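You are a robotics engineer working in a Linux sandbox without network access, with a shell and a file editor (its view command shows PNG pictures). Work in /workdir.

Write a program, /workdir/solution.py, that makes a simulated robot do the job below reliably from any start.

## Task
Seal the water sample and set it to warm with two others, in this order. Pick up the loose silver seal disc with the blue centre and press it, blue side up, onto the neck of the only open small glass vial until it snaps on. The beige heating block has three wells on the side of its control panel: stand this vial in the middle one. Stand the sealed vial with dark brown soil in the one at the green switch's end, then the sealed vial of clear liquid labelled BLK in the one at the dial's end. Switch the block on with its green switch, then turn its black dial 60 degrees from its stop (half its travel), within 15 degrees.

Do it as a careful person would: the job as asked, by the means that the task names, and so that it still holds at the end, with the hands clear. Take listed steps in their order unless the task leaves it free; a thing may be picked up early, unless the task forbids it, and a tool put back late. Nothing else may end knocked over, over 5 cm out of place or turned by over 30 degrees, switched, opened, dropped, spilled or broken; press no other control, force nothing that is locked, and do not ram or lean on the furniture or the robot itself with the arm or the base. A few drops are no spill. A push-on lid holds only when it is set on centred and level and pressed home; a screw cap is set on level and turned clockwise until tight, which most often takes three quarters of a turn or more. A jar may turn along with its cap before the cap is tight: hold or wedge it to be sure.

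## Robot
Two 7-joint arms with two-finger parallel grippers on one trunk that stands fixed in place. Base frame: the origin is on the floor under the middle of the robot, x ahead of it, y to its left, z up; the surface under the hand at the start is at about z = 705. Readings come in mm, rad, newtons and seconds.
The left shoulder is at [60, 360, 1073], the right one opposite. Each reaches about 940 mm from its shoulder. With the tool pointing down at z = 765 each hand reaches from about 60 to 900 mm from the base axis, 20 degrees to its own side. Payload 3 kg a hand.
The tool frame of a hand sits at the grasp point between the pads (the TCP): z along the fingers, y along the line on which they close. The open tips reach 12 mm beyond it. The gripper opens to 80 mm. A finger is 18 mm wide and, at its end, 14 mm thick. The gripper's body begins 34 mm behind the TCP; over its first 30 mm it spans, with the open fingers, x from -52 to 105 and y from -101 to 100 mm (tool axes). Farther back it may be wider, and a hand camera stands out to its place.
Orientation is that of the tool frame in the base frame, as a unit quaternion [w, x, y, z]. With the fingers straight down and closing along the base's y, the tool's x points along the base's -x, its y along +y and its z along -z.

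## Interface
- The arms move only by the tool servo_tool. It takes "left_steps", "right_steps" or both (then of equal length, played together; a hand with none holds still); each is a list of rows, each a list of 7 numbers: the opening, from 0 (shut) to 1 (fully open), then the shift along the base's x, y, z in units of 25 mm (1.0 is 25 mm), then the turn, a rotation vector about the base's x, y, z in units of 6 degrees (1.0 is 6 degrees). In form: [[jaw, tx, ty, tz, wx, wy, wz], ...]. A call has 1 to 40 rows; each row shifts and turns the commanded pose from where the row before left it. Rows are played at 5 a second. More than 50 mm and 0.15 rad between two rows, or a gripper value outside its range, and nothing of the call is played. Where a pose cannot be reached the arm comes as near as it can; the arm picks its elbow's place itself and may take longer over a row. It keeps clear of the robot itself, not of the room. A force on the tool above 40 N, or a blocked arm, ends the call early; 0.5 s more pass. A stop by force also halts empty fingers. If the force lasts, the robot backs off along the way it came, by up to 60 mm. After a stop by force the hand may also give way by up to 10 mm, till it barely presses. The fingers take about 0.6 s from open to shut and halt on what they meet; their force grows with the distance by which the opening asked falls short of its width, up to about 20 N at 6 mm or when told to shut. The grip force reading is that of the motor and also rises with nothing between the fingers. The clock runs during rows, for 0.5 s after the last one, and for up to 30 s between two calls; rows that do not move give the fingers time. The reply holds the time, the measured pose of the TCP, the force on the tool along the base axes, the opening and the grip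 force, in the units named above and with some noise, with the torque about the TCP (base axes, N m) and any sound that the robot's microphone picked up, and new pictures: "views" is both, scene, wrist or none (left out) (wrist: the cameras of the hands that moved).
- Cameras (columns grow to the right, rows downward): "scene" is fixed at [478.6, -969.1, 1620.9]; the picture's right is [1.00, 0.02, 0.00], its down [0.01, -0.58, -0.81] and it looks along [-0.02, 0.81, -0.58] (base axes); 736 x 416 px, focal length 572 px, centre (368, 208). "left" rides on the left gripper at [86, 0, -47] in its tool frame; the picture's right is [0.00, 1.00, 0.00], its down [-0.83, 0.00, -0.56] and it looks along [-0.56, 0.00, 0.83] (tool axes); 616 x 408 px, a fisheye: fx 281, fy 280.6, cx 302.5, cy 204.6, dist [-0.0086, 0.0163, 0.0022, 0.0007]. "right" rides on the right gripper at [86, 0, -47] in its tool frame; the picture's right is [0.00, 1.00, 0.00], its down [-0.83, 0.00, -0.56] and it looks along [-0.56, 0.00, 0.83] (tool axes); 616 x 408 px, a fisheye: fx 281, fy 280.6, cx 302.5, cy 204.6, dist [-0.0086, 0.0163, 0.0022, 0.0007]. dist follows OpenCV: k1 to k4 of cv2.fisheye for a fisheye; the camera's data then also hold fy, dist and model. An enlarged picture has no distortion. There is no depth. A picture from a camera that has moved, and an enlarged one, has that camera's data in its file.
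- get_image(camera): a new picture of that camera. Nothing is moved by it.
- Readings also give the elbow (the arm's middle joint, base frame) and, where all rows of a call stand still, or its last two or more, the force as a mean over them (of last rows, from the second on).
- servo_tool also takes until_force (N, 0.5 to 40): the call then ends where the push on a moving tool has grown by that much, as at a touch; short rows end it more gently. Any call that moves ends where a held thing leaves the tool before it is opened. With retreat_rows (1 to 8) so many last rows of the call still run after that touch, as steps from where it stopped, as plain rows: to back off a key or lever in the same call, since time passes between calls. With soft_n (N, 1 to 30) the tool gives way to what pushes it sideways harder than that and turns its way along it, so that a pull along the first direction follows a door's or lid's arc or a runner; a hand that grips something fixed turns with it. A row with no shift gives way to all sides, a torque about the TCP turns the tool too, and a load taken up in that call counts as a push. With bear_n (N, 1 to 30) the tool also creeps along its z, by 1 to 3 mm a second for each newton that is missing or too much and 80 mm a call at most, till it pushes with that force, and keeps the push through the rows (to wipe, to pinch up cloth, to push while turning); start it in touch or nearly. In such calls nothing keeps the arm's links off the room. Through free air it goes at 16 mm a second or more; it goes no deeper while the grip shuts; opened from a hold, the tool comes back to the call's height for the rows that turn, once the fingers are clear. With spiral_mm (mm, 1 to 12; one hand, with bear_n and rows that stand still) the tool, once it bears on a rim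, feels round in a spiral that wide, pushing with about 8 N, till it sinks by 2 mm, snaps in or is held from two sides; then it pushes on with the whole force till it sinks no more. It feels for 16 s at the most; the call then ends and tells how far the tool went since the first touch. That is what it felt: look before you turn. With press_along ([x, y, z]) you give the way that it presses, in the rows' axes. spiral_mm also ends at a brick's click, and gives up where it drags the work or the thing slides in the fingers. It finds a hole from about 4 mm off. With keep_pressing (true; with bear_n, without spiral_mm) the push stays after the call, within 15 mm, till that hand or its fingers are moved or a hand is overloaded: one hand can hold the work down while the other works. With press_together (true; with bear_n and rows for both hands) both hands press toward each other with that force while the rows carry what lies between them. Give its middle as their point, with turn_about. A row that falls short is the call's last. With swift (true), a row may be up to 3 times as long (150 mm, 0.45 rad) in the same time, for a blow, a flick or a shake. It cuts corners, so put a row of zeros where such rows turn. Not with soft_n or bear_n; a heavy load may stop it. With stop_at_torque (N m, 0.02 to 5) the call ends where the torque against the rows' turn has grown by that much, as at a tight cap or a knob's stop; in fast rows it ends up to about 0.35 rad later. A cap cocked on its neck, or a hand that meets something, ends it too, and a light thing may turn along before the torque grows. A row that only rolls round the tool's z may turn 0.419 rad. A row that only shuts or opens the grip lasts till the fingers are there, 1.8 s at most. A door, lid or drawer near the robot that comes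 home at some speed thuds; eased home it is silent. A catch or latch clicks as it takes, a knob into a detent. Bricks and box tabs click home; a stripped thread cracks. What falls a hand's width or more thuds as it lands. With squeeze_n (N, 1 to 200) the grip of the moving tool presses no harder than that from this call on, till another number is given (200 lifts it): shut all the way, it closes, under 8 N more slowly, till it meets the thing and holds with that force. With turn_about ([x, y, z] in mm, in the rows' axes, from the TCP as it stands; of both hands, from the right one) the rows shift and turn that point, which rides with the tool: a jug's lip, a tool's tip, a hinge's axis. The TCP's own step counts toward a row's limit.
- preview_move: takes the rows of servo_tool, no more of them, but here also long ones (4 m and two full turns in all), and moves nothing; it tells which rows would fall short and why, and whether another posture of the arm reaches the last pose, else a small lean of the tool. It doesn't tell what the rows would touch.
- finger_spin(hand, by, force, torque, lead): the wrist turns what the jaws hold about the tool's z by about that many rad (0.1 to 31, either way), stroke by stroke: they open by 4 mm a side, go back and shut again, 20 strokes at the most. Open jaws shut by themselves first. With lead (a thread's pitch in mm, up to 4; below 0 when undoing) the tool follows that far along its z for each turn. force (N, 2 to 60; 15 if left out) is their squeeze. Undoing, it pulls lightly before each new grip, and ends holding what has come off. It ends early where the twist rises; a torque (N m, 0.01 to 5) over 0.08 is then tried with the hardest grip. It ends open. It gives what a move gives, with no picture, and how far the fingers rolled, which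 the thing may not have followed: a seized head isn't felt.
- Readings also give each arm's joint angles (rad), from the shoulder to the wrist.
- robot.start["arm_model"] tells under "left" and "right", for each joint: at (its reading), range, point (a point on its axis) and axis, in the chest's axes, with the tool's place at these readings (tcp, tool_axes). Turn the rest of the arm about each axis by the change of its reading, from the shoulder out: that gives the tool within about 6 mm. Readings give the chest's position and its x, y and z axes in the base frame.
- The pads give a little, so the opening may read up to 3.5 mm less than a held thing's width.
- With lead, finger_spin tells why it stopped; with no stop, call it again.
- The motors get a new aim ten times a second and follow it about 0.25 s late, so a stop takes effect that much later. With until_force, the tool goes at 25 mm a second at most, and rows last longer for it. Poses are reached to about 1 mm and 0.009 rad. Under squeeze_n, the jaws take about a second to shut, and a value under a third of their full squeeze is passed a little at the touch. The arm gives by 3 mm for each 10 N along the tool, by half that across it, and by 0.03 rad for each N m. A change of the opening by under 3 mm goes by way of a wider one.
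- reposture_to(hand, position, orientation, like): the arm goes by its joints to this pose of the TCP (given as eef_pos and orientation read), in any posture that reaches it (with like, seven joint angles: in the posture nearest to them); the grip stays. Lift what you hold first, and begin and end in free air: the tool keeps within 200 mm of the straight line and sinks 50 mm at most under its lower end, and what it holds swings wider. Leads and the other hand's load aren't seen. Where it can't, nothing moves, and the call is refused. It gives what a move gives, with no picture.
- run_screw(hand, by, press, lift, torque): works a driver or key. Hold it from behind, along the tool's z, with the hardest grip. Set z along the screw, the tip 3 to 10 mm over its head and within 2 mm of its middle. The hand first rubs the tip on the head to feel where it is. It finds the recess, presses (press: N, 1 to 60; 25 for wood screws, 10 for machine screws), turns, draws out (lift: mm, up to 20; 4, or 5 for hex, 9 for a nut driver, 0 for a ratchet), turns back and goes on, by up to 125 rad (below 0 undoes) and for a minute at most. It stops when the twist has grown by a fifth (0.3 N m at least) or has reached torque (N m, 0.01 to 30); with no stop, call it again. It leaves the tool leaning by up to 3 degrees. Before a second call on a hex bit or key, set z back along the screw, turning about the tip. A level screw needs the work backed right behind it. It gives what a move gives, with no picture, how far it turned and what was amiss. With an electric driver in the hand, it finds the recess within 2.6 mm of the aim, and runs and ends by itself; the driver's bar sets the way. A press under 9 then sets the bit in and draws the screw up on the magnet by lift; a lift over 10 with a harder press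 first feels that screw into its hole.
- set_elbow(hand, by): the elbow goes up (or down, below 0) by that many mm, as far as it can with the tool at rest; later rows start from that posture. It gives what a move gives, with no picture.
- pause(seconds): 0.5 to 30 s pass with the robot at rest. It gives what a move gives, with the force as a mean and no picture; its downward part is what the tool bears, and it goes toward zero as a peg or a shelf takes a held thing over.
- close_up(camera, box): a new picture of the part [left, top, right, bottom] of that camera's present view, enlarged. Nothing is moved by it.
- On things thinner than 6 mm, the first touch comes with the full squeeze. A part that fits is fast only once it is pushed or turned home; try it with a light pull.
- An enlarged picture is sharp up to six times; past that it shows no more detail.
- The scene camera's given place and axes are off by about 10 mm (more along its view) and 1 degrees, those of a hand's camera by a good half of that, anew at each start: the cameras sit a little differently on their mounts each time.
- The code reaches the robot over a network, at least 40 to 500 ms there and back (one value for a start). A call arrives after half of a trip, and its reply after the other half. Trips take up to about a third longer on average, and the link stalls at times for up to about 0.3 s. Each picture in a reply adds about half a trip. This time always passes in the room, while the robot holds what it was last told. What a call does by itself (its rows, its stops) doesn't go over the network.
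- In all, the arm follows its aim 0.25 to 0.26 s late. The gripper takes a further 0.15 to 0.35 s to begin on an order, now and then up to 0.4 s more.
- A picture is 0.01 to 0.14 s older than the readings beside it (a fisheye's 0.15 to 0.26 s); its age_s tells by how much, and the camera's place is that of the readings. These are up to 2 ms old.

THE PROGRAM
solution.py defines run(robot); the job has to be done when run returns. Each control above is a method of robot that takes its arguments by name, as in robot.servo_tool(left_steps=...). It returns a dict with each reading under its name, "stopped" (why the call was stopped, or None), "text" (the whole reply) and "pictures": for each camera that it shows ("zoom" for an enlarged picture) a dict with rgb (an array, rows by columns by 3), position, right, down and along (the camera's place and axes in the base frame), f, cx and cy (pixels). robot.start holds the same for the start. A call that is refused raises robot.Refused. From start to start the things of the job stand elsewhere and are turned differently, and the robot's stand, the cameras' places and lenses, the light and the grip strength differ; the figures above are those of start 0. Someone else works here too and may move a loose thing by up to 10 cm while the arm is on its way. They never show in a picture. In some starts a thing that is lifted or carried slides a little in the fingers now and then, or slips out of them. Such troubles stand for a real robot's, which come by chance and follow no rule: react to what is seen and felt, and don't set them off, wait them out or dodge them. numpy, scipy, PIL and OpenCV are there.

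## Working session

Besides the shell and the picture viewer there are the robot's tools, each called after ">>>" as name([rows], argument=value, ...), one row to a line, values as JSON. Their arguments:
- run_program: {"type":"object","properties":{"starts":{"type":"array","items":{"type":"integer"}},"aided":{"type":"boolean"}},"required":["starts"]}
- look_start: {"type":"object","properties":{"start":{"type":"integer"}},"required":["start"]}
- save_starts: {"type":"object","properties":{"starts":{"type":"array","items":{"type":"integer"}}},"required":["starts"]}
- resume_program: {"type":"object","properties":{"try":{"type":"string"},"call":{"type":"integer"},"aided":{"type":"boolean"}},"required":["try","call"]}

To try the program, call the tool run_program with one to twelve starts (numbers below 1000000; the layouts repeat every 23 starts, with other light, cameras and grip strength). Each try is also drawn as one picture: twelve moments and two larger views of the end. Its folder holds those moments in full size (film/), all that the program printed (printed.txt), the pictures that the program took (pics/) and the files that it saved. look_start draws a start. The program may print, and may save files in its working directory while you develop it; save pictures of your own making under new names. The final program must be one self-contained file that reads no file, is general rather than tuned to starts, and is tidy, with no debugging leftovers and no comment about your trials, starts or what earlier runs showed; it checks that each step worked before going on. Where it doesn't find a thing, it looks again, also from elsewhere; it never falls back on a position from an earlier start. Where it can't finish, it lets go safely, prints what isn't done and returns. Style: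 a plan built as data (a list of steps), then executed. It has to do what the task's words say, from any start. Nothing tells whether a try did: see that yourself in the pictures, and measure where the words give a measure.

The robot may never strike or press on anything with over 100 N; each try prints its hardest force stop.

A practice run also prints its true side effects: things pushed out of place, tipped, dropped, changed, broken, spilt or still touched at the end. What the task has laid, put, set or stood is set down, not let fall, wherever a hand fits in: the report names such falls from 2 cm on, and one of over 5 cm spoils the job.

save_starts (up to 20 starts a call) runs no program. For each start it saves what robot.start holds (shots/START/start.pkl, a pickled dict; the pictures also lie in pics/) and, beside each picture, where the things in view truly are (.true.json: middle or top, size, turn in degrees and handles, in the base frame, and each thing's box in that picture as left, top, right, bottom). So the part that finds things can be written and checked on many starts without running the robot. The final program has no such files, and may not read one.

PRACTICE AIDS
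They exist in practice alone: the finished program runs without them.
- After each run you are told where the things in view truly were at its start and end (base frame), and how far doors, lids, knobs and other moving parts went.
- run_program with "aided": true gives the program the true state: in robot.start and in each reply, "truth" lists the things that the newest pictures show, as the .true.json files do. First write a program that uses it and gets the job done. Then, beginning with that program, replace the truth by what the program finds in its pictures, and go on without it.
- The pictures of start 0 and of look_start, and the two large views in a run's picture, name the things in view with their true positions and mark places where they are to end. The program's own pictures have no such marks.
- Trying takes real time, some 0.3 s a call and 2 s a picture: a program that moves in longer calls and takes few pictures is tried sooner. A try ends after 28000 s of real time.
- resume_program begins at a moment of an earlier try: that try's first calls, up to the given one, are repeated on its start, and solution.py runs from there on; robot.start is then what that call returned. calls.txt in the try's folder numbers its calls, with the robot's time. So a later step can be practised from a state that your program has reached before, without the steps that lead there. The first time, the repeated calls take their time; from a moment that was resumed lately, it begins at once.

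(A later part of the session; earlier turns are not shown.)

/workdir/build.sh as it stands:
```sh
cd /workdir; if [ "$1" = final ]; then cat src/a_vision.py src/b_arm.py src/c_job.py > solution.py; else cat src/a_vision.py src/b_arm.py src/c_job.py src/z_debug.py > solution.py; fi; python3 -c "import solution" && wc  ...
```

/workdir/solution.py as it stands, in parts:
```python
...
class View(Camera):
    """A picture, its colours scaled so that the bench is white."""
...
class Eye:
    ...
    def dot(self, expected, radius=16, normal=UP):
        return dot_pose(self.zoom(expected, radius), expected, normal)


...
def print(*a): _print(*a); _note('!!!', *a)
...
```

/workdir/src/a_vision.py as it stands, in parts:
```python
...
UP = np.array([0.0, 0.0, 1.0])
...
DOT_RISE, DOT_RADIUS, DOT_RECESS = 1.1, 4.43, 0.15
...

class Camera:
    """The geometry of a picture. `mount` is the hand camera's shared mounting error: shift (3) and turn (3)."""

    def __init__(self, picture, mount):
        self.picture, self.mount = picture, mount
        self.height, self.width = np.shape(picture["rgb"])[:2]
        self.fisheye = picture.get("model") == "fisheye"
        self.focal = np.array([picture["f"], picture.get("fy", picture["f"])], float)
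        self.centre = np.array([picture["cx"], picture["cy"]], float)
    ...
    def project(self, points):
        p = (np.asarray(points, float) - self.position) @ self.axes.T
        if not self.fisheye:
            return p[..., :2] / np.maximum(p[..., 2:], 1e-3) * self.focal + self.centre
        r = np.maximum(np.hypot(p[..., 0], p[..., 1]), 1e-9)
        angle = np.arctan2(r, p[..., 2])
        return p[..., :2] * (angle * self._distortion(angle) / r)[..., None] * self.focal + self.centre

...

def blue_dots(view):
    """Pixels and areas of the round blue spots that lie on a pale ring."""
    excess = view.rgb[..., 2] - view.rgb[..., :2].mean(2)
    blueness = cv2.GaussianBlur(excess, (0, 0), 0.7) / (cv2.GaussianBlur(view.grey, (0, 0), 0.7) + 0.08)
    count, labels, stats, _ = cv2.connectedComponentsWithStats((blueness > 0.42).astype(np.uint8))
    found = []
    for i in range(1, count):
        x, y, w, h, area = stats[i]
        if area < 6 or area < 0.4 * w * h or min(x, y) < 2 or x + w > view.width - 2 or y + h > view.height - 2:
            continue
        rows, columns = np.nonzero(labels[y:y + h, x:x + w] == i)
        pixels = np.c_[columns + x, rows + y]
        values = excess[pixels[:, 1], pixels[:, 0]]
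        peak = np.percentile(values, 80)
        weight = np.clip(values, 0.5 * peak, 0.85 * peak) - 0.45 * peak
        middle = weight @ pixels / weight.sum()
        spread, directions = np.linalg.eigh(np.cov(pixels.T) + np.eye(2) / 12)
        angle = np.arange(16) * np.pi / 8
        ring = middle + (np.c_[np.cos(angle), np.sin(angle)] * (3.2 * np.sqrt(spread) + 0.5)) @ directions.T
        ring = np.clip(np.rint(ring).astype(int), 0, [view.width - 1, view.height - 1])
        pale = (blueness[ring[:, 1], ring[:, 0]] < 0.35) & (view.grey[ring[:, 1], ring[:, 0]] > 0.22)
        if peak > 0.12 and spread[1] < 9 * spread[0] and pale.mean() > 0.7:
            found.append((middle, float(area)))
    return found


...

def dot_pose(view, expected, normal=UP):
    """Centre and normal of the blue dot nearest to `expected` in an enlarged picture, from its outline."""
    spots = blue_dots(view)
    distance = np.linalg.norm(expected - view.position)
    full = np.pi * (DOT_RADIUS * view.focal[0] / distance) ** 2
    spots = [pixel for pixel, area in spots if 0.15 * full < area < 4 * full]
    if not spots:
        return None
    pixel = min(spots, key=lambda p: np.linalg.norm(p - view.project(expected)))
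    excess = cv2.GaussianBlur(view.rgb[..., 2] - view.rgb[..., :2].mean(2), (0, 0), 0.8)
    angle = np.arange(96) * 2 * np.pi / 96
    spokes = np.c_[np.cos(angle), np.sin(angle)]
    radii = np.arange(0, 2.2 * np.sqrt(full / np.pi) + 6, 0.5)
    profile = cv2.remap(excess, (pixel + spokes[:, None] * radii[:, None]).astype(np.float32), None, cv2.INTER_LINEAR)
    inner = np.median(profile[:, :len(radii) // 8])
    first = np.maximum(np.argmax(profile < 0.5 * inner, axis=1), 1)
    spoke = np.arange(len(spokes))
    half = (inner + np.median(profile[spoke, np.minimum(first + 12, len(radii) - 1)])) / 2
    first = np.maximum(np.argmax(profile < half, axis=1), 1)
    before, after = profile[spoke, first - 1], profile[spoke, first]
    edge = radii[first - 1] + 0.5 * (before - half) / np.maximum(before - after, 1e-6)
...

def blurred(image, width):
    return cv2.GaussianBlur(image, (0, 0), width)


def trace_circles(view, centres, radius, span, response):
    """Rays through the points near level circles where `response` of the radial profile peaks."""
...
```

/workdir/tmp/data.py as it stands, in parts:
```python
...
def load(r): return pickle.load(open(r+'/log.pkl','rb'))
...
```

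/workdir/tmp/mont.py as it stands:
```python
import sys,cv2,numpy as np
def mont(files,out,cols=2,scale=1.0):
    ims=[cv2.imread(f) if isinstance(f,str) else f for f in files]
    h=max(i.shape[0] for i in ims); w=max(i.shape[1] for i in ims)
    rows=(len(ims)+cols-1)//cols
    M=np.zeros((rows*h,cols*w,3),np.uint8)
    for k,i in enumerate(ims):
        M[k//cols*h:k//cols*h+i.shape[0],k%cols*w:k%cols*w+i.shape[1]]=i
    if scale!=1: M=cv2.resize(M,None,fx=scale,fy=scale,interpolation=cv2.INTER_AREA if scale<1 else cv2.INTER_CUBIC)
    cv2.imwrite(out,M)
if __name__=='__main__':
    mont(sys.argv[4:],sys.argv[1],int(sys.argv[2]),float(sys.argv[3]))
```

```bash
cd /workdir && cat src/c_job.py
```

```text
# Poses (x, y, z, yaw, tilt) that show the whole bench from many sides.
SURVEY = [(470, 190, 990, 180, 19), (490, -100, 990, 180, 19), (440, -150, 900, 135, 0),
          (420, -90, 960, 95, 32), (440, 130, 940, 70, 5), (370, 40, 990, 15, 19)]
BLOCK_VIEWS = [(690, 100, 975, 10, 32), (650, 170, 990, 10, 38), (660, 40, 990, 5, 38)]
PARKED = (380, -500, 1080)
VIAL_TILT, VIAL_GRIP, VIAL_OPENING, DISC_OPENING, PANEL_TILT = 40.0, 62.0, 44.0, 38.0, 35.0
FINGERTIP, CLEAR_HEIGHT = 12.0, 120.0

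# Points on the lower side of the open hand, in the tool frame.
HAND = np.array([(x, y, z) for x, z in ((19, -34), (-19, -34), (-25, -67), (-30, -100)) for y in range(-102, 103, 12)]
                + [(x, y, z) for x, z in ((-52, -46), (-52, -81), (-36, -46)) for y in (-12, 12)]
                + [(x, y, z) for x, z in ((45, -36), (70, -35), (93, -34), (109, -57)) for y in (-30, -10, 10, 30)]
                + [(x, side * y, z) for x in (-9, 9) for side in (-1, 1) for y, z in ((35, 12), (35, -2), (48, -22))],
                float)


class Job:
    """What is known of the bench, and the steps of the job."""

    def __init__(self, robot):
        self.robot = robot
        self.arm = Arm(robot, "left")
        self.eye = Eye(self.arm)
        self.bench = BENCH_GUESS
        self.scene = None
        self.places = {}
        self.sealed, self.in_block = False, []
        self.mouth, self.heading = None, 0.0
        self.held = None
        self.attempt = 0

    # ---------------------------------------------------------------- looking

    def above(self, place, height):
        return np.array([place[0], place[1], self.bench + height])

    def rise(self):
        """Lift the hand, and what it holds, over everything that stands on the bench."""
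        pose = self.arm.pose
        height = self.bench + CLEAR_HEIGHT + (VIAL_GRIP if self.held and self.held["name"] != "disc" else 20)
        if pose[2] < height - 5:
            self.arm.travel((*pose[:2], height, *pose[3:]), pace=20)

    def views_from(self, poses):
        self.rise()
        views = []
        for pose in poses:
            self.arm.travel(pose)
            views.append(self.eye.look())
        self.eye.white = np.median([view.white for view in views], axis=0)
        return views

    def survey_poses(self):
        offset = np.array([(0, 0, 0), (-35, 30, 20), (35, -30, -20), (0, 0, 40)][self.attempt % 4] + (0, 0))
        return [pose + offset for pose in SURVEY]

    def survey(self):
        views = self.views_from(self.survey_poses())
        if calibrate(views, self.eye.mount) > 0.6:
            self.eye.mount[:] = 0
            raise Setback("the views of the bench do not agree")
        scene = Scene(views, self.bench)
        tops = [dot[2] for dot in scene.dots if dot[2] > self.bench + 50 and scene.hemmed_in(dot) < 0.25]
        if not tops:
            raise Setback("no sealed vial stands free on the bench")
        self.bench = float(np.median(tops)) - SEALED_TOP
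        self.places = {}
        self.recognise(Scene(views, self.bench), np.mean(SURVEY, axis=0), 340)
        missing = {"disc", "water", "soil", "blank"} - set(self.places)
        if missing and self.attempt < 2:
            raise Setback("not found: " + ", ".join(sorted(missing)))

    def recognise(self, scene, centre, half_size):
        """Note where the scene shows the things of the job. Gives the names of those that it shows."""
        self.scene = scene
        lying = [dot for dot in scene.dots if abs(dot[2] - self.bench - DOT_RISE) < 5 and scene.hemmed_in(dot) < 0.6]
        standing = [(dot, scene.brownness(dot)) for dot in scene.dots
                    if scene.hemmed_in(dot) + abs(dot[2] - self.bench - SEALED_TOP) / 6 < 0.75]
        standing = sorted((pair for pair in standing if pair[1] is not None), key=lambda pair: pair[1])
        clear = [dot for dot, brown in standing if brown < -0.02]
        choices = {"soil": [dot for dot, brown in standing[::-1] if brown >= -0.02], "blank": clear}
        if self.sealed:
            choices["water"] = clear
        else:
            choices.update(disc=lying, water=scene.open_vials(centre, half_size))
        wanted = [name for name in choices if name not in self.in_block and not (self.held and self.held["name"] == name)]
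        pairs = [(apart(place, self.places[name]) + 40 * rank * (name == "water" and not self.sealed)
                  if name in self.places else 150 + rank, name, place)
                 for name in wanted for rank, place in enumerate(choices[name])]
        found = {}
        for cost, name, place in sorted(pairs, key=lambda pair: pair[0]):
            if name not in found and cost < 190 and all(apart(place, other) > 15 for other in found.values()):
                found[name] = place
        self.places.update(found)
        return set(found)

    def find(self, name):
        """Look round the place where a thing was last seen and, failing that, over the whole bench."""
        if name in self.places:
            x, y = np.clip(self.places[name][:2] - [65, 35], (350, -180), (560, 170))
            height = self.bench + 250
            poses = [(x + dx, y + dy, height, 30, 19) for dx, dy in ((-25, 70), (-25, -70), (55, 0))]
            if name in self.recognise(Scene(self.views_from(poses), self.bench), self.places[name], 140):
                return self.places[name]
            del self.places[name]
        if name in self.recognise(Scene(self.views_from(self.survey_poses()), self.bench), np.mean(SURVEY, axis=0), 340):
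            return self.places[name]
        raise Setback(f"the {name} is not to be seen")

    def find_block(self):
        view = self.views_from([BLOCK_VIEWS[self.attempt % len(BLOCK_VIEWS)]])[0]
        found = find_wells(view, self.bench)
        if found is None or green_spot(view, found[0] + rotation_z(found[1]) @ SWITCH, found[1]) is None:
            raise Setback("the heating block is not to be seen")
        self.mouth, self.heading = found
        self.arm.raise_elbow()
        self.arm.travel((*self.on_block((-45, 0, 85)), self.block_yaw, VIAL_TILT))
        found = refine_wells([self.eye.zoom(self.on_block(WELLS.mean(0)), 75)], self.mouth, self.heading)
        if found is None:
            raise Setback("the wells are not clear to see")
        self.mouth, self.heading = found

    def on_block(self, offset):
        return self.mouth + rotation_z(self.heading) @ np.asarray(offset, float)

    @property
    def block_yaw(self):
        return float(np.degrees(self.heading))

    # ---------------------------------------------------------------- taking things up

    def best_yaw(self, name, grasp, tilt, preferred, onward):
        """The hand's yaw with the most room round a grasp, among those with which the arm can go on."""
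        step, levels = 4.0, np.arange(35.0, 130, 15)
        grid = level_grid(self.above(grasp, 0), 160, step)
        away = np.linalg.norm(grid[..., :2] - grasp[:2], axis=-1) > 28
        room = [step * cv2.distanceTransform((~(self.scene.blocked(grid + level * UP) & away)).astype(np.uint8),
                                             cv2.DIST_L2, 3) for level in levels]
        vials = [place for other, place in self.places.items() if other not in (name, "disc", *self.in_block)]
        vials += [dot for dot in self.scene.dots if dot[2] > self.bench + 50 and apart(dot, self.places[name]) > 20]

        def merit(yaw):
            points = grasp + HAND @ attitude(yaw, tilt).T
            low = points[points[:, 2] < self.bench + SEALED_TOP + 12]
            from_vials = min([np.linalg.norm(low[:, :2] - vial[:2], axis=1).min() - VIAL_RADIUS for vial in vials] + [25])
            i, j = np.clip(np.rint((points - grid[0, 0])[:, :2] / step).astype(int), 0, len(grid) - 1).T
            level = np.clip(np.searchsorted(levels, points[:, 2] - self.bench) - 1, 0, len(levels) - 1)
            from_rest = np.minimum(np.array(room)[level, i, j], 20)
            return 2 * from_vials + 0.5 * from_rest.min() + 2 * from_rest.mean() - 0.08 * abs(yaw - preferred)

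        over = self.above(grasp, CLEAR_HEIGHT + VIAL_GRIP)
        for yaw in sorted(range(-20, 211, 10), key=merit, reverse=True):
            if self.arm.can_follow((*over, yaw, tilt), (*grasp, yaw, tilt), (*over, yaw, tilt), *onward(yaw)):
                return yaw
        raise Setback(f"the arm cannot take the {name} where it is")

    def confirm(self, name, dot, radius, slack):
        """Look closely at a thing's dot, which is to be level and within `slack` of where it was."""
        seen = self.eye.dot(dot, radius)
        if seen is None or apart(seen[0], dot) > slack or abs(seen[0][2] - dot[2]) > 6 or seen[1][2] < 0.97:
            raise Setback(f"the {name} is no longer where it was")
        self.places[name] = seen[0]
        return seen

    def gauge(self):
        """Measure how the held thing sits in the fingers now: its dot and its axis, in the tool frame."""
        arm, held = self.arm, self.held
        if arm.width < 15:
            self.held = None
            raise Setback(f"the {held['name']} has left the fingers")
        for radius in (14, 40):
            seen = self.eye.dot(arm.position + arm.axes @ held["dot"], radius, arm.axes @ held["axis"])
            if seen is not None:
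                held["dot"], held["axis"] = (seen[0] - arm.position) @ arm.axes, seen[1] @ arm.axes
                return
        raise Setback(f"the {held['name']} is not to be seen in the fingers")

    def shut_on(self, name, dot, normal, widths):
        arm = self.arm
        arm.grip(0)
        if not widths[0] < arm.width < widths[1]:
            arm.grip(VIAL_OPENING)
            raise Setback(f"the fingers did not close on the {name}")
        self.held = {"name": name, "dot": (dot - arm.position) @ arm.axes, "axis": normal @ arm.axes,
                     "skew": (normal - UP) @ arm.axes}

    def take_disc(self):
        arm = self.arm
        dot = self.above(self.find("disc"), DOT_RISE)
        vial = self.above(self.places.get("water", dot), RIM_TOP + 45)
        yaw = self.best_yaw("disc", self.above(dot, FINGERTIP), 0, 110, lambda yaw: [(*vial, yaw, 0)])
        arm.opening = DISC_OPENING
        arm.travel((*self.above(dot, CLEAR_HEIGHT + 20), yaw, 0))
        dot = self.above(self.confirm("disc", dot, 30, 10)[0], DOT_RISE)
        arm.travel((*self.above(dot, 100), yaw, 0))
        if arm.feel(self.above(dot, FINGERTIP + 12) - arm.position, 4, 5):
            raise Setback("the hand met something on its way to the disc")
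        dot = self.confirm("disc", dot, 16, 6)[0]
        arm.settle(dot + (FINGERTIP + 5) * UP)
        if not arm.feel(-12 * UP, pace=1.5):
            raise Setback("the fingertips did not meet the bench")
        dot, normal = self.confirm("disc", dot, 14, 4)
        self.shut_on("disc", dot, normal, (17, 24))
        self.rise()
        self.gauge()

    def take_vial(self, name):
        arm = self.arm
        dot = self.above(self.find(name), SEALED_TOP)
        staging = (*self.staging(WELLS[0]), self.block_yaw + 15, VIAL_TILT)
        yaw = self.best_yaw(name, self.above(dot, VIAL_GRIP), VIAL_TILT, 50, lambda yaw: [staging])
        arm.opening = VIAL_OPENING
        arm.travel((*self.above(dot, CLEAR_HEIGHT + 40), yaw, VIAL_TILT))
        dot = self.confirm(name, dot, 25, 10)[0]
        arm.travel((*(dot + 36 * UP), yaw, VIAL_TILT), pace=15)
        dot = self.confirm(name, dot, 16, 6)[0]
        grasp = dot - (SEALED_TOP - VIAL_GRIP) * UP
        if arm.feel(grasp - arm.position, 4, 5):
            raise Setback(f"the hand met something on its way to the {name} vial")
        arm.settle(grasp, tolerance=0.6)
        dot, normal = self.confirm(name, dot, 14, 4)
        self.shut_on(name, dot, normal, (19, 25))
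        self.rise()
        self.gauge()

    # ---------------------------------------------------------------- sealing

    def locate_rim(self):
        """Look at the open vial from two sides, ending straight over it."""
        arm = self.arm
        yaw = arm.pose[3] + (0, 0, -35, 35)[self.attempt % 4]
        rim = self.above(self.places["water"], RIM_TOP)
        aside = attitude(yaw, 0) @ (-10, 55, 0)
        aside *= np.sign(aside @ (np.mean(SURVEY, axis=0)[:3] - rim) + 1e-6)
        arm.travel((*(rim + aside + 55 * UP), yaw, 0))
        first = self.eye.zoom(rim, 26)
        rim = find_rim(first, rim, 13)
        if rim is None:
            return None
        arm.travel((*(rim + 38 * UP), yaw, 0), pace=20)
        second = self.eye.zoom(rim, 18)
        again = find_rim(second, rim, 5)
        if again is None or apart(rim, again) > 3:
            return None
        return refine_rim([first, second], (rim + again) / 2, 3.0)

    def press_home(self):
        """Press down in small steps, until the seal snaps. Tells whether it did."""
        arm = self.arm
        resting = arm.force[2]
        if not arm.feel(-12 * UP, pace=1.0):
            raise Setback("the disc did not meet the vial")
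        for _ in range(16):
            if arm.heard("snap"):
                return True
            if arm.force[2] - resting > 20:
                break
            arm.shift(-0.7 * UP)
        return False

    def seal(self):
        arm = self.arm
        if self.held is None:
            self.take_disc()
        rim = self.locate_rim() if "water" in self.places and self.attempt == 0 else None
        if rim is None:
            self.find("water")
            rim = self.locate_rim()
        if rim is None:
            raise Setback("the open vial is not where it was")
        self.places["water"] = rim
        self.gauge()
        lean = np.cross(arm.axes @ (self.held["axis"] - self.held["skew"]), UP)
        if np.linalg.norm(lean) > 0.025:
            arm.shift(turn=lean)
        arm.settle(rim + (DOT_RISE + 5) * UP, self.held["dot"], 0.3)
        snapped = self.press_home()
        arm.grip(DISC_OPENING)
        popped = arm.heard("pop")
        self.held = None
        arm.travel((*(rim + 45 * UP), arm.pose[3], 0), pace=10)
        seen = self.eye.dot(rim + DOT_RISE * UP)
        if seen is None or apart(seen[0], rim) > 5:
            raise Setback("the disc is not on the vial")
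        if popped or not snapped:
            raise Setback("the disc did not snap on")
        self.sealed, self.places["water"] = True, seen[0]
        del self.places["disc"]

    # ---------------------------------------------------------------- the heating block

    def staging(self, well):
        return self.on_block(well + (-110, 0, 20 + VIAL_GRIP))

    def upright_vial(self):
        """Gauge the held vial and tilt the hand so that it hangs upright. Gives its foot in the tool frame."""
        arm = self.arm
        for _ in range(3):
            self.gauge()
            axis = unit((self.held["axis"] - self.held["skew"]) * (1, 0, 1))
            error = np.arcsin(np.cross(arm.axes @ axis, UP) @ arm.axes[:, 1])
            if abs(error) > 0.5:
                raise Setback("the vial has turned too far in the fingers")
            if abs(error) < 0.015:
                break
            arm.shift(turn=error * arm.axes[:, 1])
        return self.held["dot"] - SEALED_TOP * axis

    def lower_into(self, mouth, foot):
        """Lower the held vial into a well, feeling round if it meets the edge."""
        arm = self.arm
        offsets = np.r_[np.zeros((1, 3)), level_circle(np.zeros(3), 1.4, 5), level_circle(np.zeros(3), 2.8, 8)]

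        def depth():
            return mouth[2] - (arm.position + arm.axes @ foot)[2]

        for offset in offsets:
            arm.settle(mouth + offset + 3.5 * UP, foot, 0.35)
            arm.feel(-(WELL_DEPTH + 9) * UP, pace=3.0)
            if 6 < depth() < WELL_DEPTH - 3.5:
                arm.feel(-(WELL_DEPTH + 5 - depth()) * UP, 8, 2.0, soft_n=2)
            if depth() >= WELL_DEPTH - 3.5:
                return
            arm.shift((max(depth(), 0) + 6) * UP)
            foot = self.upright_vial()
        raise Setback("the vial does not go into its well")

    def stand_vial(self, name, well, swing):
        """Stand a vial in a well, the hand swung so that its fingers pass the vial in the middle."""
        arm, yaw = self.arm, self.block_yaw + swing
        if self.held is None:
            self.take_vial(name)
        arm.travel((*self.staging(well), self.block_yaw + 15, VIAL_TILT))
        arm.raise_elbow()
        foot = self.upright_vial()
        tilt = arm.pose[4]
        hover = self.on_block(well) + 20 * UP - attitude(yaw, tilt) @ foot
        arm.travel((*arm.position[:2], max(hover[2], arm.position[2]), yaw, tilt), (*hover, yaw, tilt), pace=20)
        found = refine_wells([self.eye.zoom(self.on_block(WELLS[3]), 70)], self.mouth, self.heading, WELLS[3:],
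                             shift_only=True)
        if found is None:
            raise Setback("the wells are not clear to see")
        mouth = found[0] + rotation_z(self.heading) @ well
        self.lower_into(mouth, self.upright_vial())
        arm.grip(2 * VIAL_RADIUS + 5.5)
        self.held = None
        self.in_block.append(name)
        arm.shift(-30 * arm.axes[:, 2] + 8 * UP, pace=6)
        arm.shift(25 * UP, rest=1)
        if not self.stands_in(well):
            raise Setback(f"the {name} vial does not stand in its well")
        arm.travel((*self.staging(well), self.block_yaw + 15, VIAL_TILT))

    def stands_in(self, well):
        top = self.on_block(well) + (SEALED_TOP - WELL_DEPTH) * UP
        seen = self.eye.dot(top)
        return seen is not None and apart(seen[0], top) < 7 and abs(seen[0][2] - top[2]) < 5

    def face_panel(self, control):
        """Hold the hand before and over a control, where the camera sees it."""
        pose = (*self.on_block(control + (-44, 0, 65)), self.block_yaw, PANEL_TILT)
        self.arm.travel((*pose[:2], self.bench + CLEAR_HEIGHT + 40, *pose[3:]), pose, pace=22)

    def is_on(self):
        return display_lit(self.eye.look(), self.on_block(DISPLAY), self.heading)

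    def switch_on(self):
        arm = self.arm
        inward = rotation_z(self.heading) @ PANEL_IN
        arm.opening = 0.0
        self.face_panel(SWITCH)
        if self.is_on():
            return
        if green_spot(self.eye.zoom(self.on_block(SWITCH), 30), self.on_block(SWITCH), self.heading) is None:
            raise Setback("the green switch is not to be seen")
        upper_half = self.on_block(SWITCH + (5 + (0, 2, -1.5, 3)[self.attempt % 4]) * PANEL_UP)
        tip = np.array([8, 0, FINGERTIP])
        arm.settle(upper_half - 12 * inward, tip, 0.6)
        arm.feel(20 * inward, 6 + 2 * self.attempt, 1.0)
        arm.shift(-15 * inward)
        self.face_panel(SWITCH)
        if not self.is_on():
            raise Setback("the display has not lit up")

    def read_dial(self):
        self.face_panel(DIAL)
        angle = pointer_angle(self.eye.zoom(self.on_block(DIAL - 15 * PANEL_IN), 26), self.on_block(DIAL), self.heading)
        if angle is None:
            raise Setback("the dial's pointer is not to be seen")
        return angle

    def set_dial(self):
        """Turn the pointer, in short strokes, to straight up: the middle of its travel."""
        arm = self.arm
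        inward = rotation_z(self.heading) @ PANEL_IN
        arm.opening = DISC_OPENING
        for _ in range(3):
            remaining = -self.read_dial()
            if abs(remaining) < np.radians(5):
                return
            strokes = int(abs(remaining) / np.radians(33)) + 1
            stroke = remaining / strokes * inward
            grasp = self.on_block(DIAL) - 17.5 * inward
            arm.shift(turn=-stroke / 2)
            arm.settle(grasp - 24 * inward, tolerance=0.6)
            arm.feel(24 * inward, 4)
            for count in range(strokes):
                if count:
                    arm.shift(turn=-stroke)
                arm.grip(0)
                if 14 < arm.width < 28:
                    arm.shift(turn=stroke)
                arm.grip(DISC_OPENING)
            arm.shift(-26 * inward)
            arm.shift(turn=-stroke / 2)
        raise Setback("the dial does not come to its middle")

    # ---------------------------------------------------------------- beginning and end

    def park_other_arm(self):
        other = Arm(self.robot, "right")
        other.travel((*PARKED, *other.pose[3:]))

    def let_go(self):
        self.arm.grip(VIAL_OPENING)
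        self.held = None

    def withdraw(self):
        self.rise()
        self.arm.travel((480, 120, self.bench + 280, 30, 19))


# What is to be done: the step in words, how it is done and with what.
PLAN = [
    ("move the right arm out of the way", Job.park_other_arm, {}),
    ("find the disc and the vials", Job.survey, {}),
    ("find the heating block", Job.find_block, {}),
    ("seal the water vial", Job.seal, {}),
    ("stand the water vial in the middle well", Job.stand_vial, {"name": "water", "well": WELLS[0], "swing": 0}),
    ("stand the soil vial at the switch's end", Job.stand_vial, {"name": "soil", "well": WELLS[1], "swing": -10}),
    ("stand the BLK vial at the dial's end", Job.stand_vial, {"name": "blank", "well": WELLS[2], "swing": 12}),
    ("switch the block on", Job.switch_on, {}),
    ("turn the dial by 60 degrees", Job.set_dial, {}),
    ("take the hand clear", Job.withdraw, {}),
]
ATTEMPTS = 5


def carry_out(job, words, action, details):
    for job.attempt in range(ATTEMPTS):
        try:
            action(job, **details)
            return True
        except (Setback, job.robot.Refused) as trouble:
            print(f"{words}: {trouble}")
            if job.held and job.arm.width < 15:
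                job.held = None
    return False


def run(robot):
    job = Job(robot)
    for index, step in enumerate(PLAN):
        if not carry_out(job, *step):
            job.let_go()
            print("Not done: " + "; ".join(words for words, _, _ in PLAN[index:]))
            return
```

```bash
cd /workdir && cat tmp/show.py && cat tmp/data.py && cat > tmp/d1.py <<'E'
import sys,pickle,numpy as np,cv2
sys.path.insert(0,'/workdir')
import solution as S
L=pickle.load(open('runs/013_start4/log.pkl','rb'))
for e in L:
    if e['call']=='close_up' and 'gauge' in e['chain']:
        v=S.View(e['pic'],np.zeros(6),np.array([200.,200,200]))
        rgb=np.asarray(e['pic']['rgb']).astype(float)
        ex=cv2.GaussianBlur(rgb[...,2]-rgb[...,:2].mean(2),(0,0),3)
        i,j=np.unravel_index(ex.argmax(),ex.shape)
        print(e['n'],rgb.shape,(j,i),cv2.GaussianBlur(rgb,(0,0),3)[i,j].round(),round(e['pic']['f']))
E
python3 tmp/d1.py; grep -n "calibrate\|recognise" runs/013_start4/trace.txt | cut -c1-250
```

```text
import sys,pickle,numpy as np,cv2
sys.path.insert(0,'/workdir/tmp')
from mont import mont
L={e['n']:e for e in pickle.load(open(sys.argv[1]+'/log.pkl','rb'))}
ims=[]
for n in sys.argv[4:]:
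    im=np.ascontiguousarray(np.asarray(L[int(n)]['pic']['rgb'])[...,::-1]);cv2.putText(im,n,(5,25),0,0.9,(0,0,255),2);ims.append(im)
mont(ims,'/workdir/tmp/a.png',int(sys.argv[2]),float(sys.argv[3]))
import pickle,glob,sys,numpy as np,cv2
sys.path.insert(0,'/workdir/tmp')
from mont import mont
RUNS=sorted(glob.glob('/workdir/runs/01[12]_start*'),key=lambda s:int(s.split('start')[1]))
def load(r): return pickle.load(open(r+'/log.pkl','rb'))
def pics(r,tag): return [e for e in load(r) if e['tag']==tag]
def bgr(e): return np.ascontiguousarray(np.asarray(e['pic']['rgb'])[...,::-1])
def tr(r):
    s=int(r.split('start')[1]);T={}
    for t in pickle.load(open(r+'/truth0.pkl','rb')): T.setdefault(t['name'],np.array(t.get('centre',t.get('top')),float))
    return T
42 (616, 616, 3) (np.int64(279), np.int64(300)) [ 63.  71. 103.] 1567
47 (616, 616, 3) (np.int64(280), np.int64(258)) [66. 74. 99.] 1567
48 (616, 616, 3) (np.int64(300), np.int64(271)) [58. 64. 87.] 623
71 (616, 616, 3) (np.int64(291), np.int64(296)) [69. 76. 98.] 1567
72 (616, 616, 3) (np.int64(290), np.int64(285)) [67. 74. 95.] 623
84 (616, 616, 3) (np.int64(285), np.int64(308)) [ 86.  96. 132.] 1567
85 (616, 616, 3) (np.int64(289), np.int64(286)) [ 75.  84. 114.] 623
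97 (616, 616, 3) (np.int64(252), np.int64(276)) [56. 64. 94.] 1567
122 (616, 616, 3) (np.int64(258), np.int64(246)) [30. 40. 72.] 1291
125 (616, 616, 3) (np.int64(469), np.int64(578)) [ 76.  93. 151.] 1286
128 (616, 616, 3) (np.int64(295), np.int64(207)) [27. 35. 61.] 1278
157 (616, 616, 3) (np.int64(325), np.int64(227)) [30. 39. 72.] 1316
160 (616, 616, 3) (np.int64(500), np.int64(615)) [ 78.  96. 157.] 1309
163 (616, 616, 3) (np.int64(302), np.int64(210)) [28. 37. 68.] 1316
187 (616, 616, 3) (np.int64(287), np.int64(201)) [ 47.  66. 130.] 1305
190 (616, 616, 3) (np.int64(211), np.int64(518)) [ 76.  93. 151.] 1316
193 (616, 616, 3) (np.int64(264), np.int64(206)) [30. 38. 63.] 1322
14:    = calibrate (0.07, array([-4.1, -3.7, -1.4]), array([ 0.4,  0.1, -0.2]))
15:    = recognise (705.2, {'water': [476.0, -118.0, 705.0], 'disc': [420.0, -220.0, 707.0], 'soil': [480.0, 49.0, 781.0], 'blank': [430.0, 167.0, 781.0]}, [(76.2, 0.0, 0.11), (80.2, 0.52, -0.05), (80.4, 0.9, 0.09), (76.0, 0.0, -0.06), (80.8, 0.85, 0
28:    = recognise (705.2, {'water': [475.0, -120.0, 705.0], 'disc': [420.0, -220.0, 707.0]}, [(1.5, 0.0, -0.06)])
72:    = recognise (705.2, {'water': [479.0, -120.0, 705.0], 'soil': [480.0, 49.0, 781.0], 'blank': [430.0, 167.0, 781.0]}, [(75.5, 0.15, 0.09), (75.6, 0.15, -0.04)])
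88:    = recognise (705.2, {'water': [477.0, -122.0, 705.0], 'soil': [480.0, 50.0, 779.0], 'blank': [430.0, 169.0, 779.0]}, [(74.1, 0.1, 0.09), (73.4, 0.1, -0.04)])
108:    = recognise (705.2, {'water': [479.0, -120.0, 705.0], 'soil': [480.0, 49.0, 781.0], 'blank': [430.0, 166.0, 782.0]}, [(75.8, 0.15, 0.09), (76.5, 0.19, -0.04)])
128:    = recognise (705.2, {'water': [479.0, -120.0, 705.0], 'soil': [480.0, 49.0, 781.0], 'blank': [430.0, 167.0, 781.0]}, [(75.4, 0.17, 0.09), (76.1, 0.17, -0.04)])
156:    = recognise (705.2, {'water': [482.0, -121.0, 781.0], 'soil': [480.0, 50.0, 780.0], 'blank': [430.0, 167.0, 781.0]}, [(75.4, 0.0, -0.09), (74.8, 0.1, 0.09), (76.0, 0.19, -0.04)])
204:    = recognise (705.2, {'soil': [480.0, 49.0, 781.0], 'blank': [430.0, 167.0, 781.0]}, [(75.6, 0.02, -0.06), (79.7, 1.0, 0.14), (76.1, 0.0, 0.06), (78.8, 1.0, 0.18), (79.6, 1.0, 0.06), (78.9, 0.81, 0.06)])
247:    = recognise (705.2, {'blank': [430.0, 167.0, 781.0]}, [(76.2, 0.0, -0.1), (80.2, 1.0, -0.02), (80.9, 0.75, -0.08), (79.7, 0.94, 0.11), (79.8, 1.0, 0.09), (79.1, 1.0, 0.08)])
```

```bash
cd /workdir && grep -v "get_image\|travel<views_from\|close_up" runs/013_start4/trace.txt | cut -c1-130 | head -130
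```

```text
1 travel<park_other_arm t4 [ 494.7  244.8 1116.7] F [ 1.1  0.2 -0.2] w 79.8 el 354 
    = calibrate (0.07, array([-4.1, -3.7, -1.4]), array([ 0.4,  0.1, -0.2]))
    = recognise (705.2, {'water': [476.0, -118.0, 705.0], 'disc': [420.0, -220.0, 707.0], 'soil': [480.0, 49.0, 781.0], 'blank': [
16 raise_elbow<find_block t32 [690.7  99.8 974.7] F [ 0.1  0.6 -0.3] w 79.8 el 306 
17 travel<find_block t34 [833.9  60.9 912.4] F [-0.9  0.4  0.4] w 79.8 el 283 
    = refine_wells ([880.58, 58.58, 827.22], 0.03)
    = recognise (705.2, {'water': [475.0, -120.0, 705.0], 'disc': [420.0, -220.0, 707.0]}, [(1.5, 0.0, -0.06)])
    = best_yaw 20
25 travel<take_disc<seal t47 [ 419.6 -219.7  843.9] F [-1.1 -0.5 -0.3] w 37.7 el 181 
    = dot_pose ([419.8, -221.31, 705.98], [-0.4, 0.2])
27 travel<take_disc<seal t49 [ 419.2 -221.5  806.2] F [ 0.8  0.1 -0.2] w 37.7 el 172 
28 shift<feel<take_disc t53 [ 419.8 -221.6  729.4] F [-1.   0.6  0.3] w 37.7 el 152 
    = dot_pose ([419.78, -221.17, 706.53], [-0.6, -0.1])
30 shift<settle<take_disc t54 [ 419.8 -221.7  724.1] F [0.1 0.2 1.2] w 37.7 el 151 
31 shift<settle<take_disc t55 [ 420.3 -220.9  723.7] F [-0.2  0.   0. ] w 37.7 el 149 
32 shift<settle<take_disc t56 [ 420.3 -220.9  723.6] F [0.4 0.5 0.2] w 37.7 el 149 
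33 shift<settle<take_disc t57 [ 419.2 -221.5  723.6] F [ 0.9 -0.1  0.8] w 37.7 el 150 
34 shift<settle<take_disc t58 [ 419.3 -221.4  723.7] F [ 0.5 -0.4  1.1] w 37.7 el 150 
35 shift<settle<take_disc t59 [ 420.1 -220.9  722.7] F [0.4 0.2 0.6] w 37.7 el 150 
36 shift<settle<take_disc t60 [ 420.3 -220.8  723.6] F [-0.5 -0.2 -0.6] w 37.7 el 150 
37 shift<settle<take_disc t60 [ 418.9 -221.2  723.5] F [-1.   0.6  0.4] w 37.7 el 150 
38 shift<feel<take_disc t62 [ 419.3 -221.6  717.2] F [ 0.1 -0.3  0.5] w 37.7 el 151 stopped in row 7 (left hand): the force on the
    = dot_pose ([419.6, -221.37, 705.89], [-0.4, -0.1])
40 grip<shut_on<take_disc t65 [ 419.5 -221.6  717.3] F [-0.3  0.5  0.2] w 19.2 el 151 
41 travel<rise<take_disc t67 [ 419.8 -221.6  844.8] F [-0.1 -0.4  1.6] w 19.2 el 177 
    = dot_pose ([419.84, -222.54, 832.7], [0.4, -0.2])
    = gauge ([-0.26, 0.95, 12.1], [0.7, 0.1, -57.3])
43 travel<locate_rim<seal t70 [466.  -64.9 834.9] F [ 0.1 -0.1  0.3] w 19.2 el 263 
    = refine_rim [481.21, -119.84, 781.14]
45 travel<locate_rim<seal t72 [ 480.9 -120.3  819.5] F [ 0.2 -0.5  0.1] w 19.2 el 229 
    = refine_rim [481.51, -120.4, 780.87]
    = refine_rim [480.74, -120.68, 780.19]
    = dot_pose None
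    = dot_pose None
!!! seal the water vial: the disc is not to be seen in the fingers
49 travel<rise<views_from t74 [ 480.5 -120.1  845.2] F [ 0.4  0.4 -0.1] w 19.2 el 234 
    = recognise (705.2, {'water': [479.0, -120.0, 705.0], 'soil': [480.0, 49.0, 781.0], 'blank': [430.0, 167.0, 781.0]}, [(75.5, 0
56 travel<locate_rim<seal t84 [459.5 -67.5 834.8] F [-0.3  0.9 -0.1] w 19.2 el 259 
    = refine_rim [481.2, -119.56, 781.47]
58 travel<locate_rim<seal t86 [ 480.4 -119.7  819.4] F [-1.  -0.2 -0.8] w 19.2 el 227 
    = refine_rim [481.88, -120.55, 781.03]
    = refine_rim None
!!! seal the water vial: the open vial is not where it was
60 travel<rise<views_from t88 [ 481.6 -119.   845.1] F [ 0.1  0.5 -0.1] w 19.2 el 236 
    = recognise (705.2, {'water': [477.0, -122.0, 705.0], 'soil': [480.0, 50.0, 779.0], 'blank': [430.0, 169.0, 779.0]}, [(74.1, 0
67 travel<locate_rim<seal t98 [491.5 -68.4 835.6] F [-0.2 -0.1 -0.6] w 19.2 el 275 
    = refine_rim [481.29, -120.3, 780.59]
69 travel<locate_rim<seal t100 [ 481.  -119.6  817.7] F [-0.6  0.7 -0.4] w 19.2 el 244 
    = refine_rim [481.51, -120.88, 780.92]
    = refine_rim [480.54, -120.71, 779.9]
    = dot_pose None
    = dot_pose None
!!! seal the water vial: the disc is not to be seen in the fingers
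73 travel<rise<views_from t102 [ 481.  -119.2  845.9] F [ 0.3  0.7 -0.6] w 19.2 el 250 
    = recognise (705.2, {'water': [479.0, -120.0, 705.0], 'soil': [480.0, 49.0, 781.0], 'blank': [430.0, 166.0, 782.0]}, [(75.8, 0
80 travel<locate_rim<seal t113 [434.5 -88.  836.3] F [ 0.  -0.5 -0.3] w 19.2 el 247 
    = refine_rim [480.67, -119.66, 780.44]
82 travel<locate_rim<seal t115 [ 479.3 -119.2  818. ] F [ 0.  -0.4  1.7] w 19.2 el 225 
    = refine_rim [481.22, -120.02, 780.73]
    = refine_rim [480.78, -120.75, 779.63]
    = dot_pose None
    = dot_pose None
!!! seal the water vial: the disc is not to be seen in the fingers
86 travel<rise<views_from t117 [ 479.4 -120.   844.9] F [-0.4  0.2 -0.6] w 19.2 el 231 
    = recognise (705.2, {'water': [479.0, -120.0, 705.0], 'soil': [480.0, 49.0, 781.0], 'blank': [430.0, 167.0, 781.0]}, [(75.4, 0
93 travel<locate_rim<seal t127 [459.7 -67.1 833.9] F [ 0.1  0.6 -0.2] w 19.2 el 274 
    = refine_rim [481.09, -119.68, 780.91]
95 travel<locate_rim<seal t129 [ 480.6 -119.   819. ] F [0.3 0.3 0.3] w 19.2 el 243 
    = refine_rim [481.59, -120.18, 780.96]
    = refine_rim [480.64, -120.66, 780.01]
    = dot_pose ([480.26, -120.39, 806.75], [0.0, -0.3])
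    = gauge ([-0.99, 1.03, 12.25], [0.3, 0.3, -57.3])
98 shift<settle<seal t131 [ 481.2 -119.4  799.1] F [-0.1 -0.6 -0.2] w 19.2 el 237 
99 shift<feel<press_home t134 [ 480.8 -120.2  794.1] F [-0.8  0.7  1.8] w 19.2 el 234 stopped in row 9 (left hand): the force on t
100 shift<press_home<seal t135 [ 482.1 -119.8  793.9] F [ 0.6 -0.2  0.8] w 19.2 el 234 
101 shift<press_home<seal t136 [ 482.  -120.1  793.7] F [-0.7 -0.4  3.9] w 19.2 el 234 
102 shift<press_home<seal t136 [ 482.  -120.1  793.7] F [-0.8  0.7  4.7] w 19.2 el 234 
103 shift<press_home<seal t137 [ 481.7 -120.8  792.7] F [-0.2  0.1  4.9] w 19.2 el 230  heard: snap
104 grip<seal t140 [ 481.6 -120.6  792.7] F [0.  0.  0.1] w 38.6 el 230 
105 travel<seal t142 [ 480.5 -120.1  823.1] F [0.7 0.4 0.2] w 38.6 el 240 
    = dot_pose ([481.52, -121.34, 781.01], [-0.5, -0.1])
107 travel<rise<views_from t143 [ 480.5 -120.   845.3] F [0.3 0.  0.6] w 38.6 el 245 
    = recognise (705.2, {'water': [482.0, -121.0, 781.0], 'soil': [480.0, 50.0, 780.0], 'blank': [430.0, 167.0, 781.0]}, [(75.4, 0
    = best_yaw 10
114 travel<take_vial<stand_vial t153 [ 481.4 -120.1  864.8] F [-0.4  0.5  0. ] w 44.5 el 205 
    = dot_pose ([481.41, -121.29, 781.24], [-0.2, 0.3])
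116 travel<take_vial<stand_vial t155 [ 481.5 -122.2  817. ] F [-0.8 -0.1 -0.5] w 44.5 el 194 
    = dot_pose ([481.57, -120.83, 781.01], [-0.5, 0.2])
118 shift<feel<take_vial t158 [ 481.9 -121.   766.1] F [-0.2 -0.1  0.2] w 44.5 el 177 
    = dot_pose ([481.7, -121.23, 780.91], [-0.8, 0.1])
120 grip<shut_on<take_vial t161 [ 481.8 -121.   766.3] F [ 0.8  0.4 -0.2] w 21.6 el 177 
121 travel<rise<take_vial t163 [ 481.1 -121.5  886.7] F [0.  0.  0.2] w 21.6 el 213 
    = dot_pose ([481.27, -122.84, 901.59], [-1.0, -0.8])
    = gauge ([9.52, 1.36, -11.45], [36.6, 0.9, -44.1])
123 travel<stand_vial t167 [770.9  60.3 909.8] F [ 0.9 -0.2 -0.2] w 21.6 el 283 
124 raise_elbow<stand_vial t169 [770.9  60.2 909.7] F [ 0.7  0.1 -0.5] w 21.6 el 244 
    = dot_pose ([770.8, 58.6, 924.58], [-0.6, -0.4])
    = gauge ([9.21, 1.59, -11.68], [37.1, 0.8, -43.7])
126 travel<stand_vial t172 [881.7  58.9 908.3] F [-0.1  0.6 -0.2] w 21.6 el 271 
    = refine_wells ([880.85, 58.8, 827.51], 0.03)
    = dot_pose ([881.56, 57.45, 923.46], [-1.3, -0.7])
    = gauge ([9.67, 1.38, -11.69], [36.5, 0.7, -44.1])
129 shift<settle<lower_into t174 [879.7  59.2 892.2] F [-0.4  0.2  0. ] w 21.6 el 268 
130 shift<settle<lower_into t175 [879.8  59.4 892.1] F [ 0.2 -0.2 -0.7] w 21.6 el 269 
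131 shift<settle<lower_into t176 [881.   59.9 892.3] F [-0.5  0.5  0.1] w 21.6 el 270 
132 shift<settle<lower_into t177 [880.3  60.8 891.9] F [-0.2 -0.3 -0.5] w 21.6 el 271 
133 shift<settle<lower_into t178 [879.2  60.1 891.6] F [ 0.1 -1.   0.1] w 21.6 el 268 
134 shift<settle<lower_into t178 [880.8  60.1 891.4] F [ 0.8 -0.4 -0.2] w 21.6 el 264 
135 shift<settle<lower_into t179 [880.7  60.  891.5] F [-0.9  0.4  1.4] w 21.6 el 264 
136 shift<settle<lower_into t180 [880.7  60.1 892.5] F [-0.1 -0.3 -0.3] w 21.6 el 264 
137 shift<feel<lower_into t184 [880.2  60.  852.2] F [-0.1  0.1  0.9] w 21.6 el 262 stopped in row 16 (left hand): the force on th
138 grip<stand_vial t186 [880.2  60.  852.2] F [ 0.  -0.8 -0.7] w 28.6 el 262 
139 shift<stand_vial t188 [860.5  60.3 882.3] F [-0.8  0.4 -0.2] w 28.6 el 266 
140 shift<stand_vial t190 [860.5  59.7 907.6] F [ 0.3 -0.6  0.1] w 28.6 el 270 
    = dot_pose ([880.44, 59.69, 866.95], [0.2, 0.4])
142 travel<stand_vial t192 [770.8  58.  910. ] F [-1.3  0.  -1.5] w 28.6 el 243 
    = recognise (705.2, {'soil': [480.0, 49.0, 781.0], 'blank': [430.0, 167.0, 781.0]}, [(75.6, 0.02, -0.06), (79.7, 1.0, 0.14), (
    = best_yaw 50
149 travel<take_vial<stand_vial t203 [480.8  49.2 866.2] F [ 0.1 -0.2 -0.2] w 44.6 el 234 
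    = dot_pose ([480.52, 48.76, 781.47], [0.1, 0.1])
151 travel<take_vial<stand_vial t206 [480.9  48.8 817. ] F [-0.2  0.5  0.3] w 44.6 el 210 
    = dot_pose ([480.48, 48.74, 781.22], [0.0, 0.2])
153 shift<feel<take_vial t209 [480.4  49.  767.2] F [-0.2 -0.7  0.3] w 44.6 el 190 
    = dot_pose ([480.39, 48.85, 781.05], [-0.4, -0.4])
155 grip<shut_on<take_vial t211 [480.3  49.  767.1] F [0.2 0.1 0.1] w 21.3 el 191 
156 travel<rise<take_vial t214 [479.6  48.5 887.1] F [ 0.3 -0.5  0.5] w 21.2 el 238 
    = dot_pose ([480.76, 47.45, 901.18], [-0.6, -1.0])
    = gauge ([9.07, 1.58, -10.77], [36.6, 0.4, -44.1])
158 travel<stand_vial t217 [771.5 102.1 909.4] F [-0.1 -0.1 -0.3] w 21.2 el 270 
159 raise_elbow<stand_vial t218 [771.4 101.9 909.7] F [0.2 0.1 0.3] w 21.2 el 271 
```

```bash
cd /workdir && python3 - <<'E'
import re
p='src/a_vision.py';s=open(p).read()
s=s.replace('''def blue_dots(view):
    """Pixels and areas of the round blue spots that lie on a pale ring."""''','''def blue_dots(view, level=0.42):
    """Pixels and areas of the round spots, bluer than `level`, that lie on a pale ring."""''')
s=s.replace('''    blueness = cv2.GaussianBlur(excess, (0, 0), 0.7) / (cv2.GaussianBlur(view.grey, (0, 0), 0.7) + 0.08)
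    count, labels, stats, _ = cv2.connectedComponentsWithStats((blueness > 0.42).astype(np.uint8))''','''    softness = 0.7 if view.fisheye else 2.0
    blueness = blurred(excess, softness) / (blurred(view.grey, softness) + 0.08)
    count, labels, stats, _ = cv2.connectedComponentsWithStats((blueness > level).astype(np.uint8))''')
s=s.replace('''(blueness[ring[:, 1], ring[:, 0]] < 0.35) & (view.grey[ring[:, 1], ring[:, 0]] > 0.22)
        if peak > 0.12 and''','''(blueness[ring[:, 1], ring[:, 0]] < 0.85 * level) & (view.grey[ring[:, 1], ring[:, 0]] > 0.5 * level)
        if peak > 0.28 * level and''')
old=s[s.index('def dot_pose('):s.index('    excess = cv2.GaussianBlur(view.rgb[..., 2] - view.rgb[..., :2].mean(2), (0, 0), 0.8)')]
new='''def dot_pose(view, expected, normal=UP):
    """Centre and normal of the blue dot nearest to `expected` in an enlarged picture. Shade makes it duller."""
    distance = np.linalg.norm(expected - view.position)
    full = np.pi * (DOT_RADIUS * view.focal[0] / distance) ** 2
    spots = [pixel for level in (0.42, 0.28, 0.19, 0.13) for pixel, area in blue_dots(view, level)
             if 0.15 * full < area < 4 * full]
    spots.sort(key=lambda pixel: np.linalg.norm(pixel - view.project(expected)))
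    return next(filter(None, (fit_dot(view, pixel, distance, normal) for pixel in spots)), None)


def fit_dot(view, pixel, distance, normal):
    """Centre and normal of a dot from its outline. None if that is not the outline of a dot."""
'''
s=s.replace(old,new)
s=s.replace("radii = np.arange(0, 2.2 * np.sqrt(full / np.pi) + 6, 0.5)","radii = np.arange(0, 2.2 * DOT_RADIUS * view.focal[0] / distance + 6, 0.5)")
s=s.replace("excess = cv2.GaussianBlur(view.rgb[..., 2] - view.rgb[..., :2].mean(2), (0, 0), 0.8)","excess = blurred(view.rgb[..., 2] - view.rgb[..., :2].mean(2), 1.2)")
b='''def blurred(image, width):
    return cv2.GaussianBlur(image, (0, 0), width)


'''
s=s.replace(b,'')
s=s.replace('class Camera:',b+'class Camera:')
open(p,'w').write(s)
E
sh build.sh; cat > tmp/d2.py <<'E'
import sys,pickle,numpy as np,cv2,time
sys.path.insert(0,'/workdir')
import solution as S
from scipy.spatial.transform import Rotation as R
L=pickle.load(open('runs/013_start4/log.pkl','rb'))
mount=np.r_[-4.1,-3.7,-1.4,np.radians([.4,.1,-.2])]
white=np.median([S.View(e['pic'],mount).white for e in L[:14] if e['call']=='get_image'],0);print(white)
last=None
for e in L:
    if 'left_eef_pos' in e['reply']: last=e['reply']
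    if e['call']=='close_up' and 'gauge' in e['chain']:
        v=S.View(e['pic'],mount,white)
        ax=R.from_quat(np.roll(last['left_orientation'],-1)).as_matrix();p=np.array(last['left_eef_pos'])
        d=[0,0,12] if e['n']<100 else [9,0,-11]
        t=time.time();r=S.dot_pose(v,p+ax@d)
        print(e['n'],r and (((r[0]-p)@ax).round(2),np.degrees(r[1][:2]).round(1)),round(time.time()-t,2))
v=[S.View(e['pic'],mount,white) for e in L if e['n'] in (57,59)]
E
python3 tmp/d2.py
```

```text
1176 solution.py
[158.  156.  146.5]
42 (array([-0.3,  1. , 12.1]), array([ 0.4, -0.2])) 0.07
47 (array([-0.1,  0.7, 11.9]), array([-0.2,  0.2])) 0.06
48 None 0.12
71 None 0.1
72 (array([ 45.7,  -1.4, -18.2]), array([ 2.2, -0.6])) 0.08
84 (array([-2. ,  1.4, 12.4]), array([0. , 0.5])) 0.05
85 None 0.07
97 (array([-1. ,  1.1, 12.2]), array([ 0. , -0.3])) 0.05
122 (array([  9.5,   1.4, -11.5]), array([-1.1, -0.8])) 0.05
125 (array([  9.2,   1.6, -11.7]), array([-0.5, -0.4])) 0.06
128 (array([  9.6,   1.4, -11.7]), array([-1.4, -0.7])) 0.05
157 (array([  9.1,   1.6, -10.8]), array([-0.6, -1. ])) 0.05
160 (array([  8.8,   1.2, -10.2]), array([-0.3, -0.4])) 0.05
163 (array([  9.8,   1. , -10.4]), array([-1.2,  0. ])) 0.06
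187 (array([  9.6,   0.3, -11. ]), array([ 0.6, -0.3])) 0.05
190 (array([  9.2,   1.5, -10.2]), array([-0.3, -0.1])) 0.05
193 (array([  9.5,   1.1, -10. ]), array([-0.3,  0.2])) 0.05
```

```bash
cd /workdir && cat >> tmp/d2.py <<'E'
print('camera place in tool frame, by last reading')
for e in L[:130]:
    if 'left_eef_pos' in e['reply']: last=e['reply']
    if e['call']=='close_up':
        ax=R.from_quat(np.roll(last['left_orientation'],-1)).as_matrix();p=np.array(last['left_eef_pos'])
        print(e['n'],((np.array(e['pic']['position'])-p)@ax).round(2).tolist(),end=' ')
print(L[46]['reply'].keys(), L[46]['pic'].keys())
E
python3 tmp/d2.py | tail -3; python3 tmp/show.py runs/013_start4 3 0.6 47 48 71 72 84 85
```

```text
193 (array([  9.5,   1.1, -10. ]), array([-0.3,  0.2])) 0.07
camera place in tool frame, by last reading
18 [85.6, 0.9, -46.98] 26 [86.07, 0.17, -47.04] 29 [85.81, 0.45, -47.53] 39 [85.9, 0.48, -47.23] 42 [86.09, 0.37, -46.81] 44 [86.06, 0.63, -46.96] 46 [86.06, 0.35, -46.66] 47 [86.0, 0.23, -46.56] 48 [86.0, 0.23, -46.56] 57 [85.82, -0.04, -47.35] 59 [86.21, 1.02, -46.7] 68 [86.32, 0.28, -46.44] 70 [86.21, 0.3, -47.44] 71 [86.11, 0.31, -47.44] 72 [86.11, 0.31, -47.54] 81 [85.39, 0.69, -46.73] 83 [85.42, 0.64, -46.88] 84 [85.42, 0.64, -46.98] 85 [85.42, 0.64, -46.98] 94 [85.48, 0.54, -46.88] 96 [85.87, 0.46, -46.9] 97 [86.0, 0.43, -47.0] 106 [85.88, 0.81, -46.76] 115 [85.48, 0.73, -46.53] 117 [85.35, 0.34, -46.69] 119 [85.65, 0.91, -46.58] 122 [85.76, 0.46, -46.55] 125 [85.57, 0.81, -46.96] 127 [86.15, 0.48, -46.8] 128 [86.07, 0.48, -46.86] dict_keys(['stopped', 'text', '5.58 times; it has an f, cx and cy of its own']) dict_keys(['position', 'right', 'down', 'along', 'f', 'cx', 'cy', 'age_s', 'rgb'])
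```

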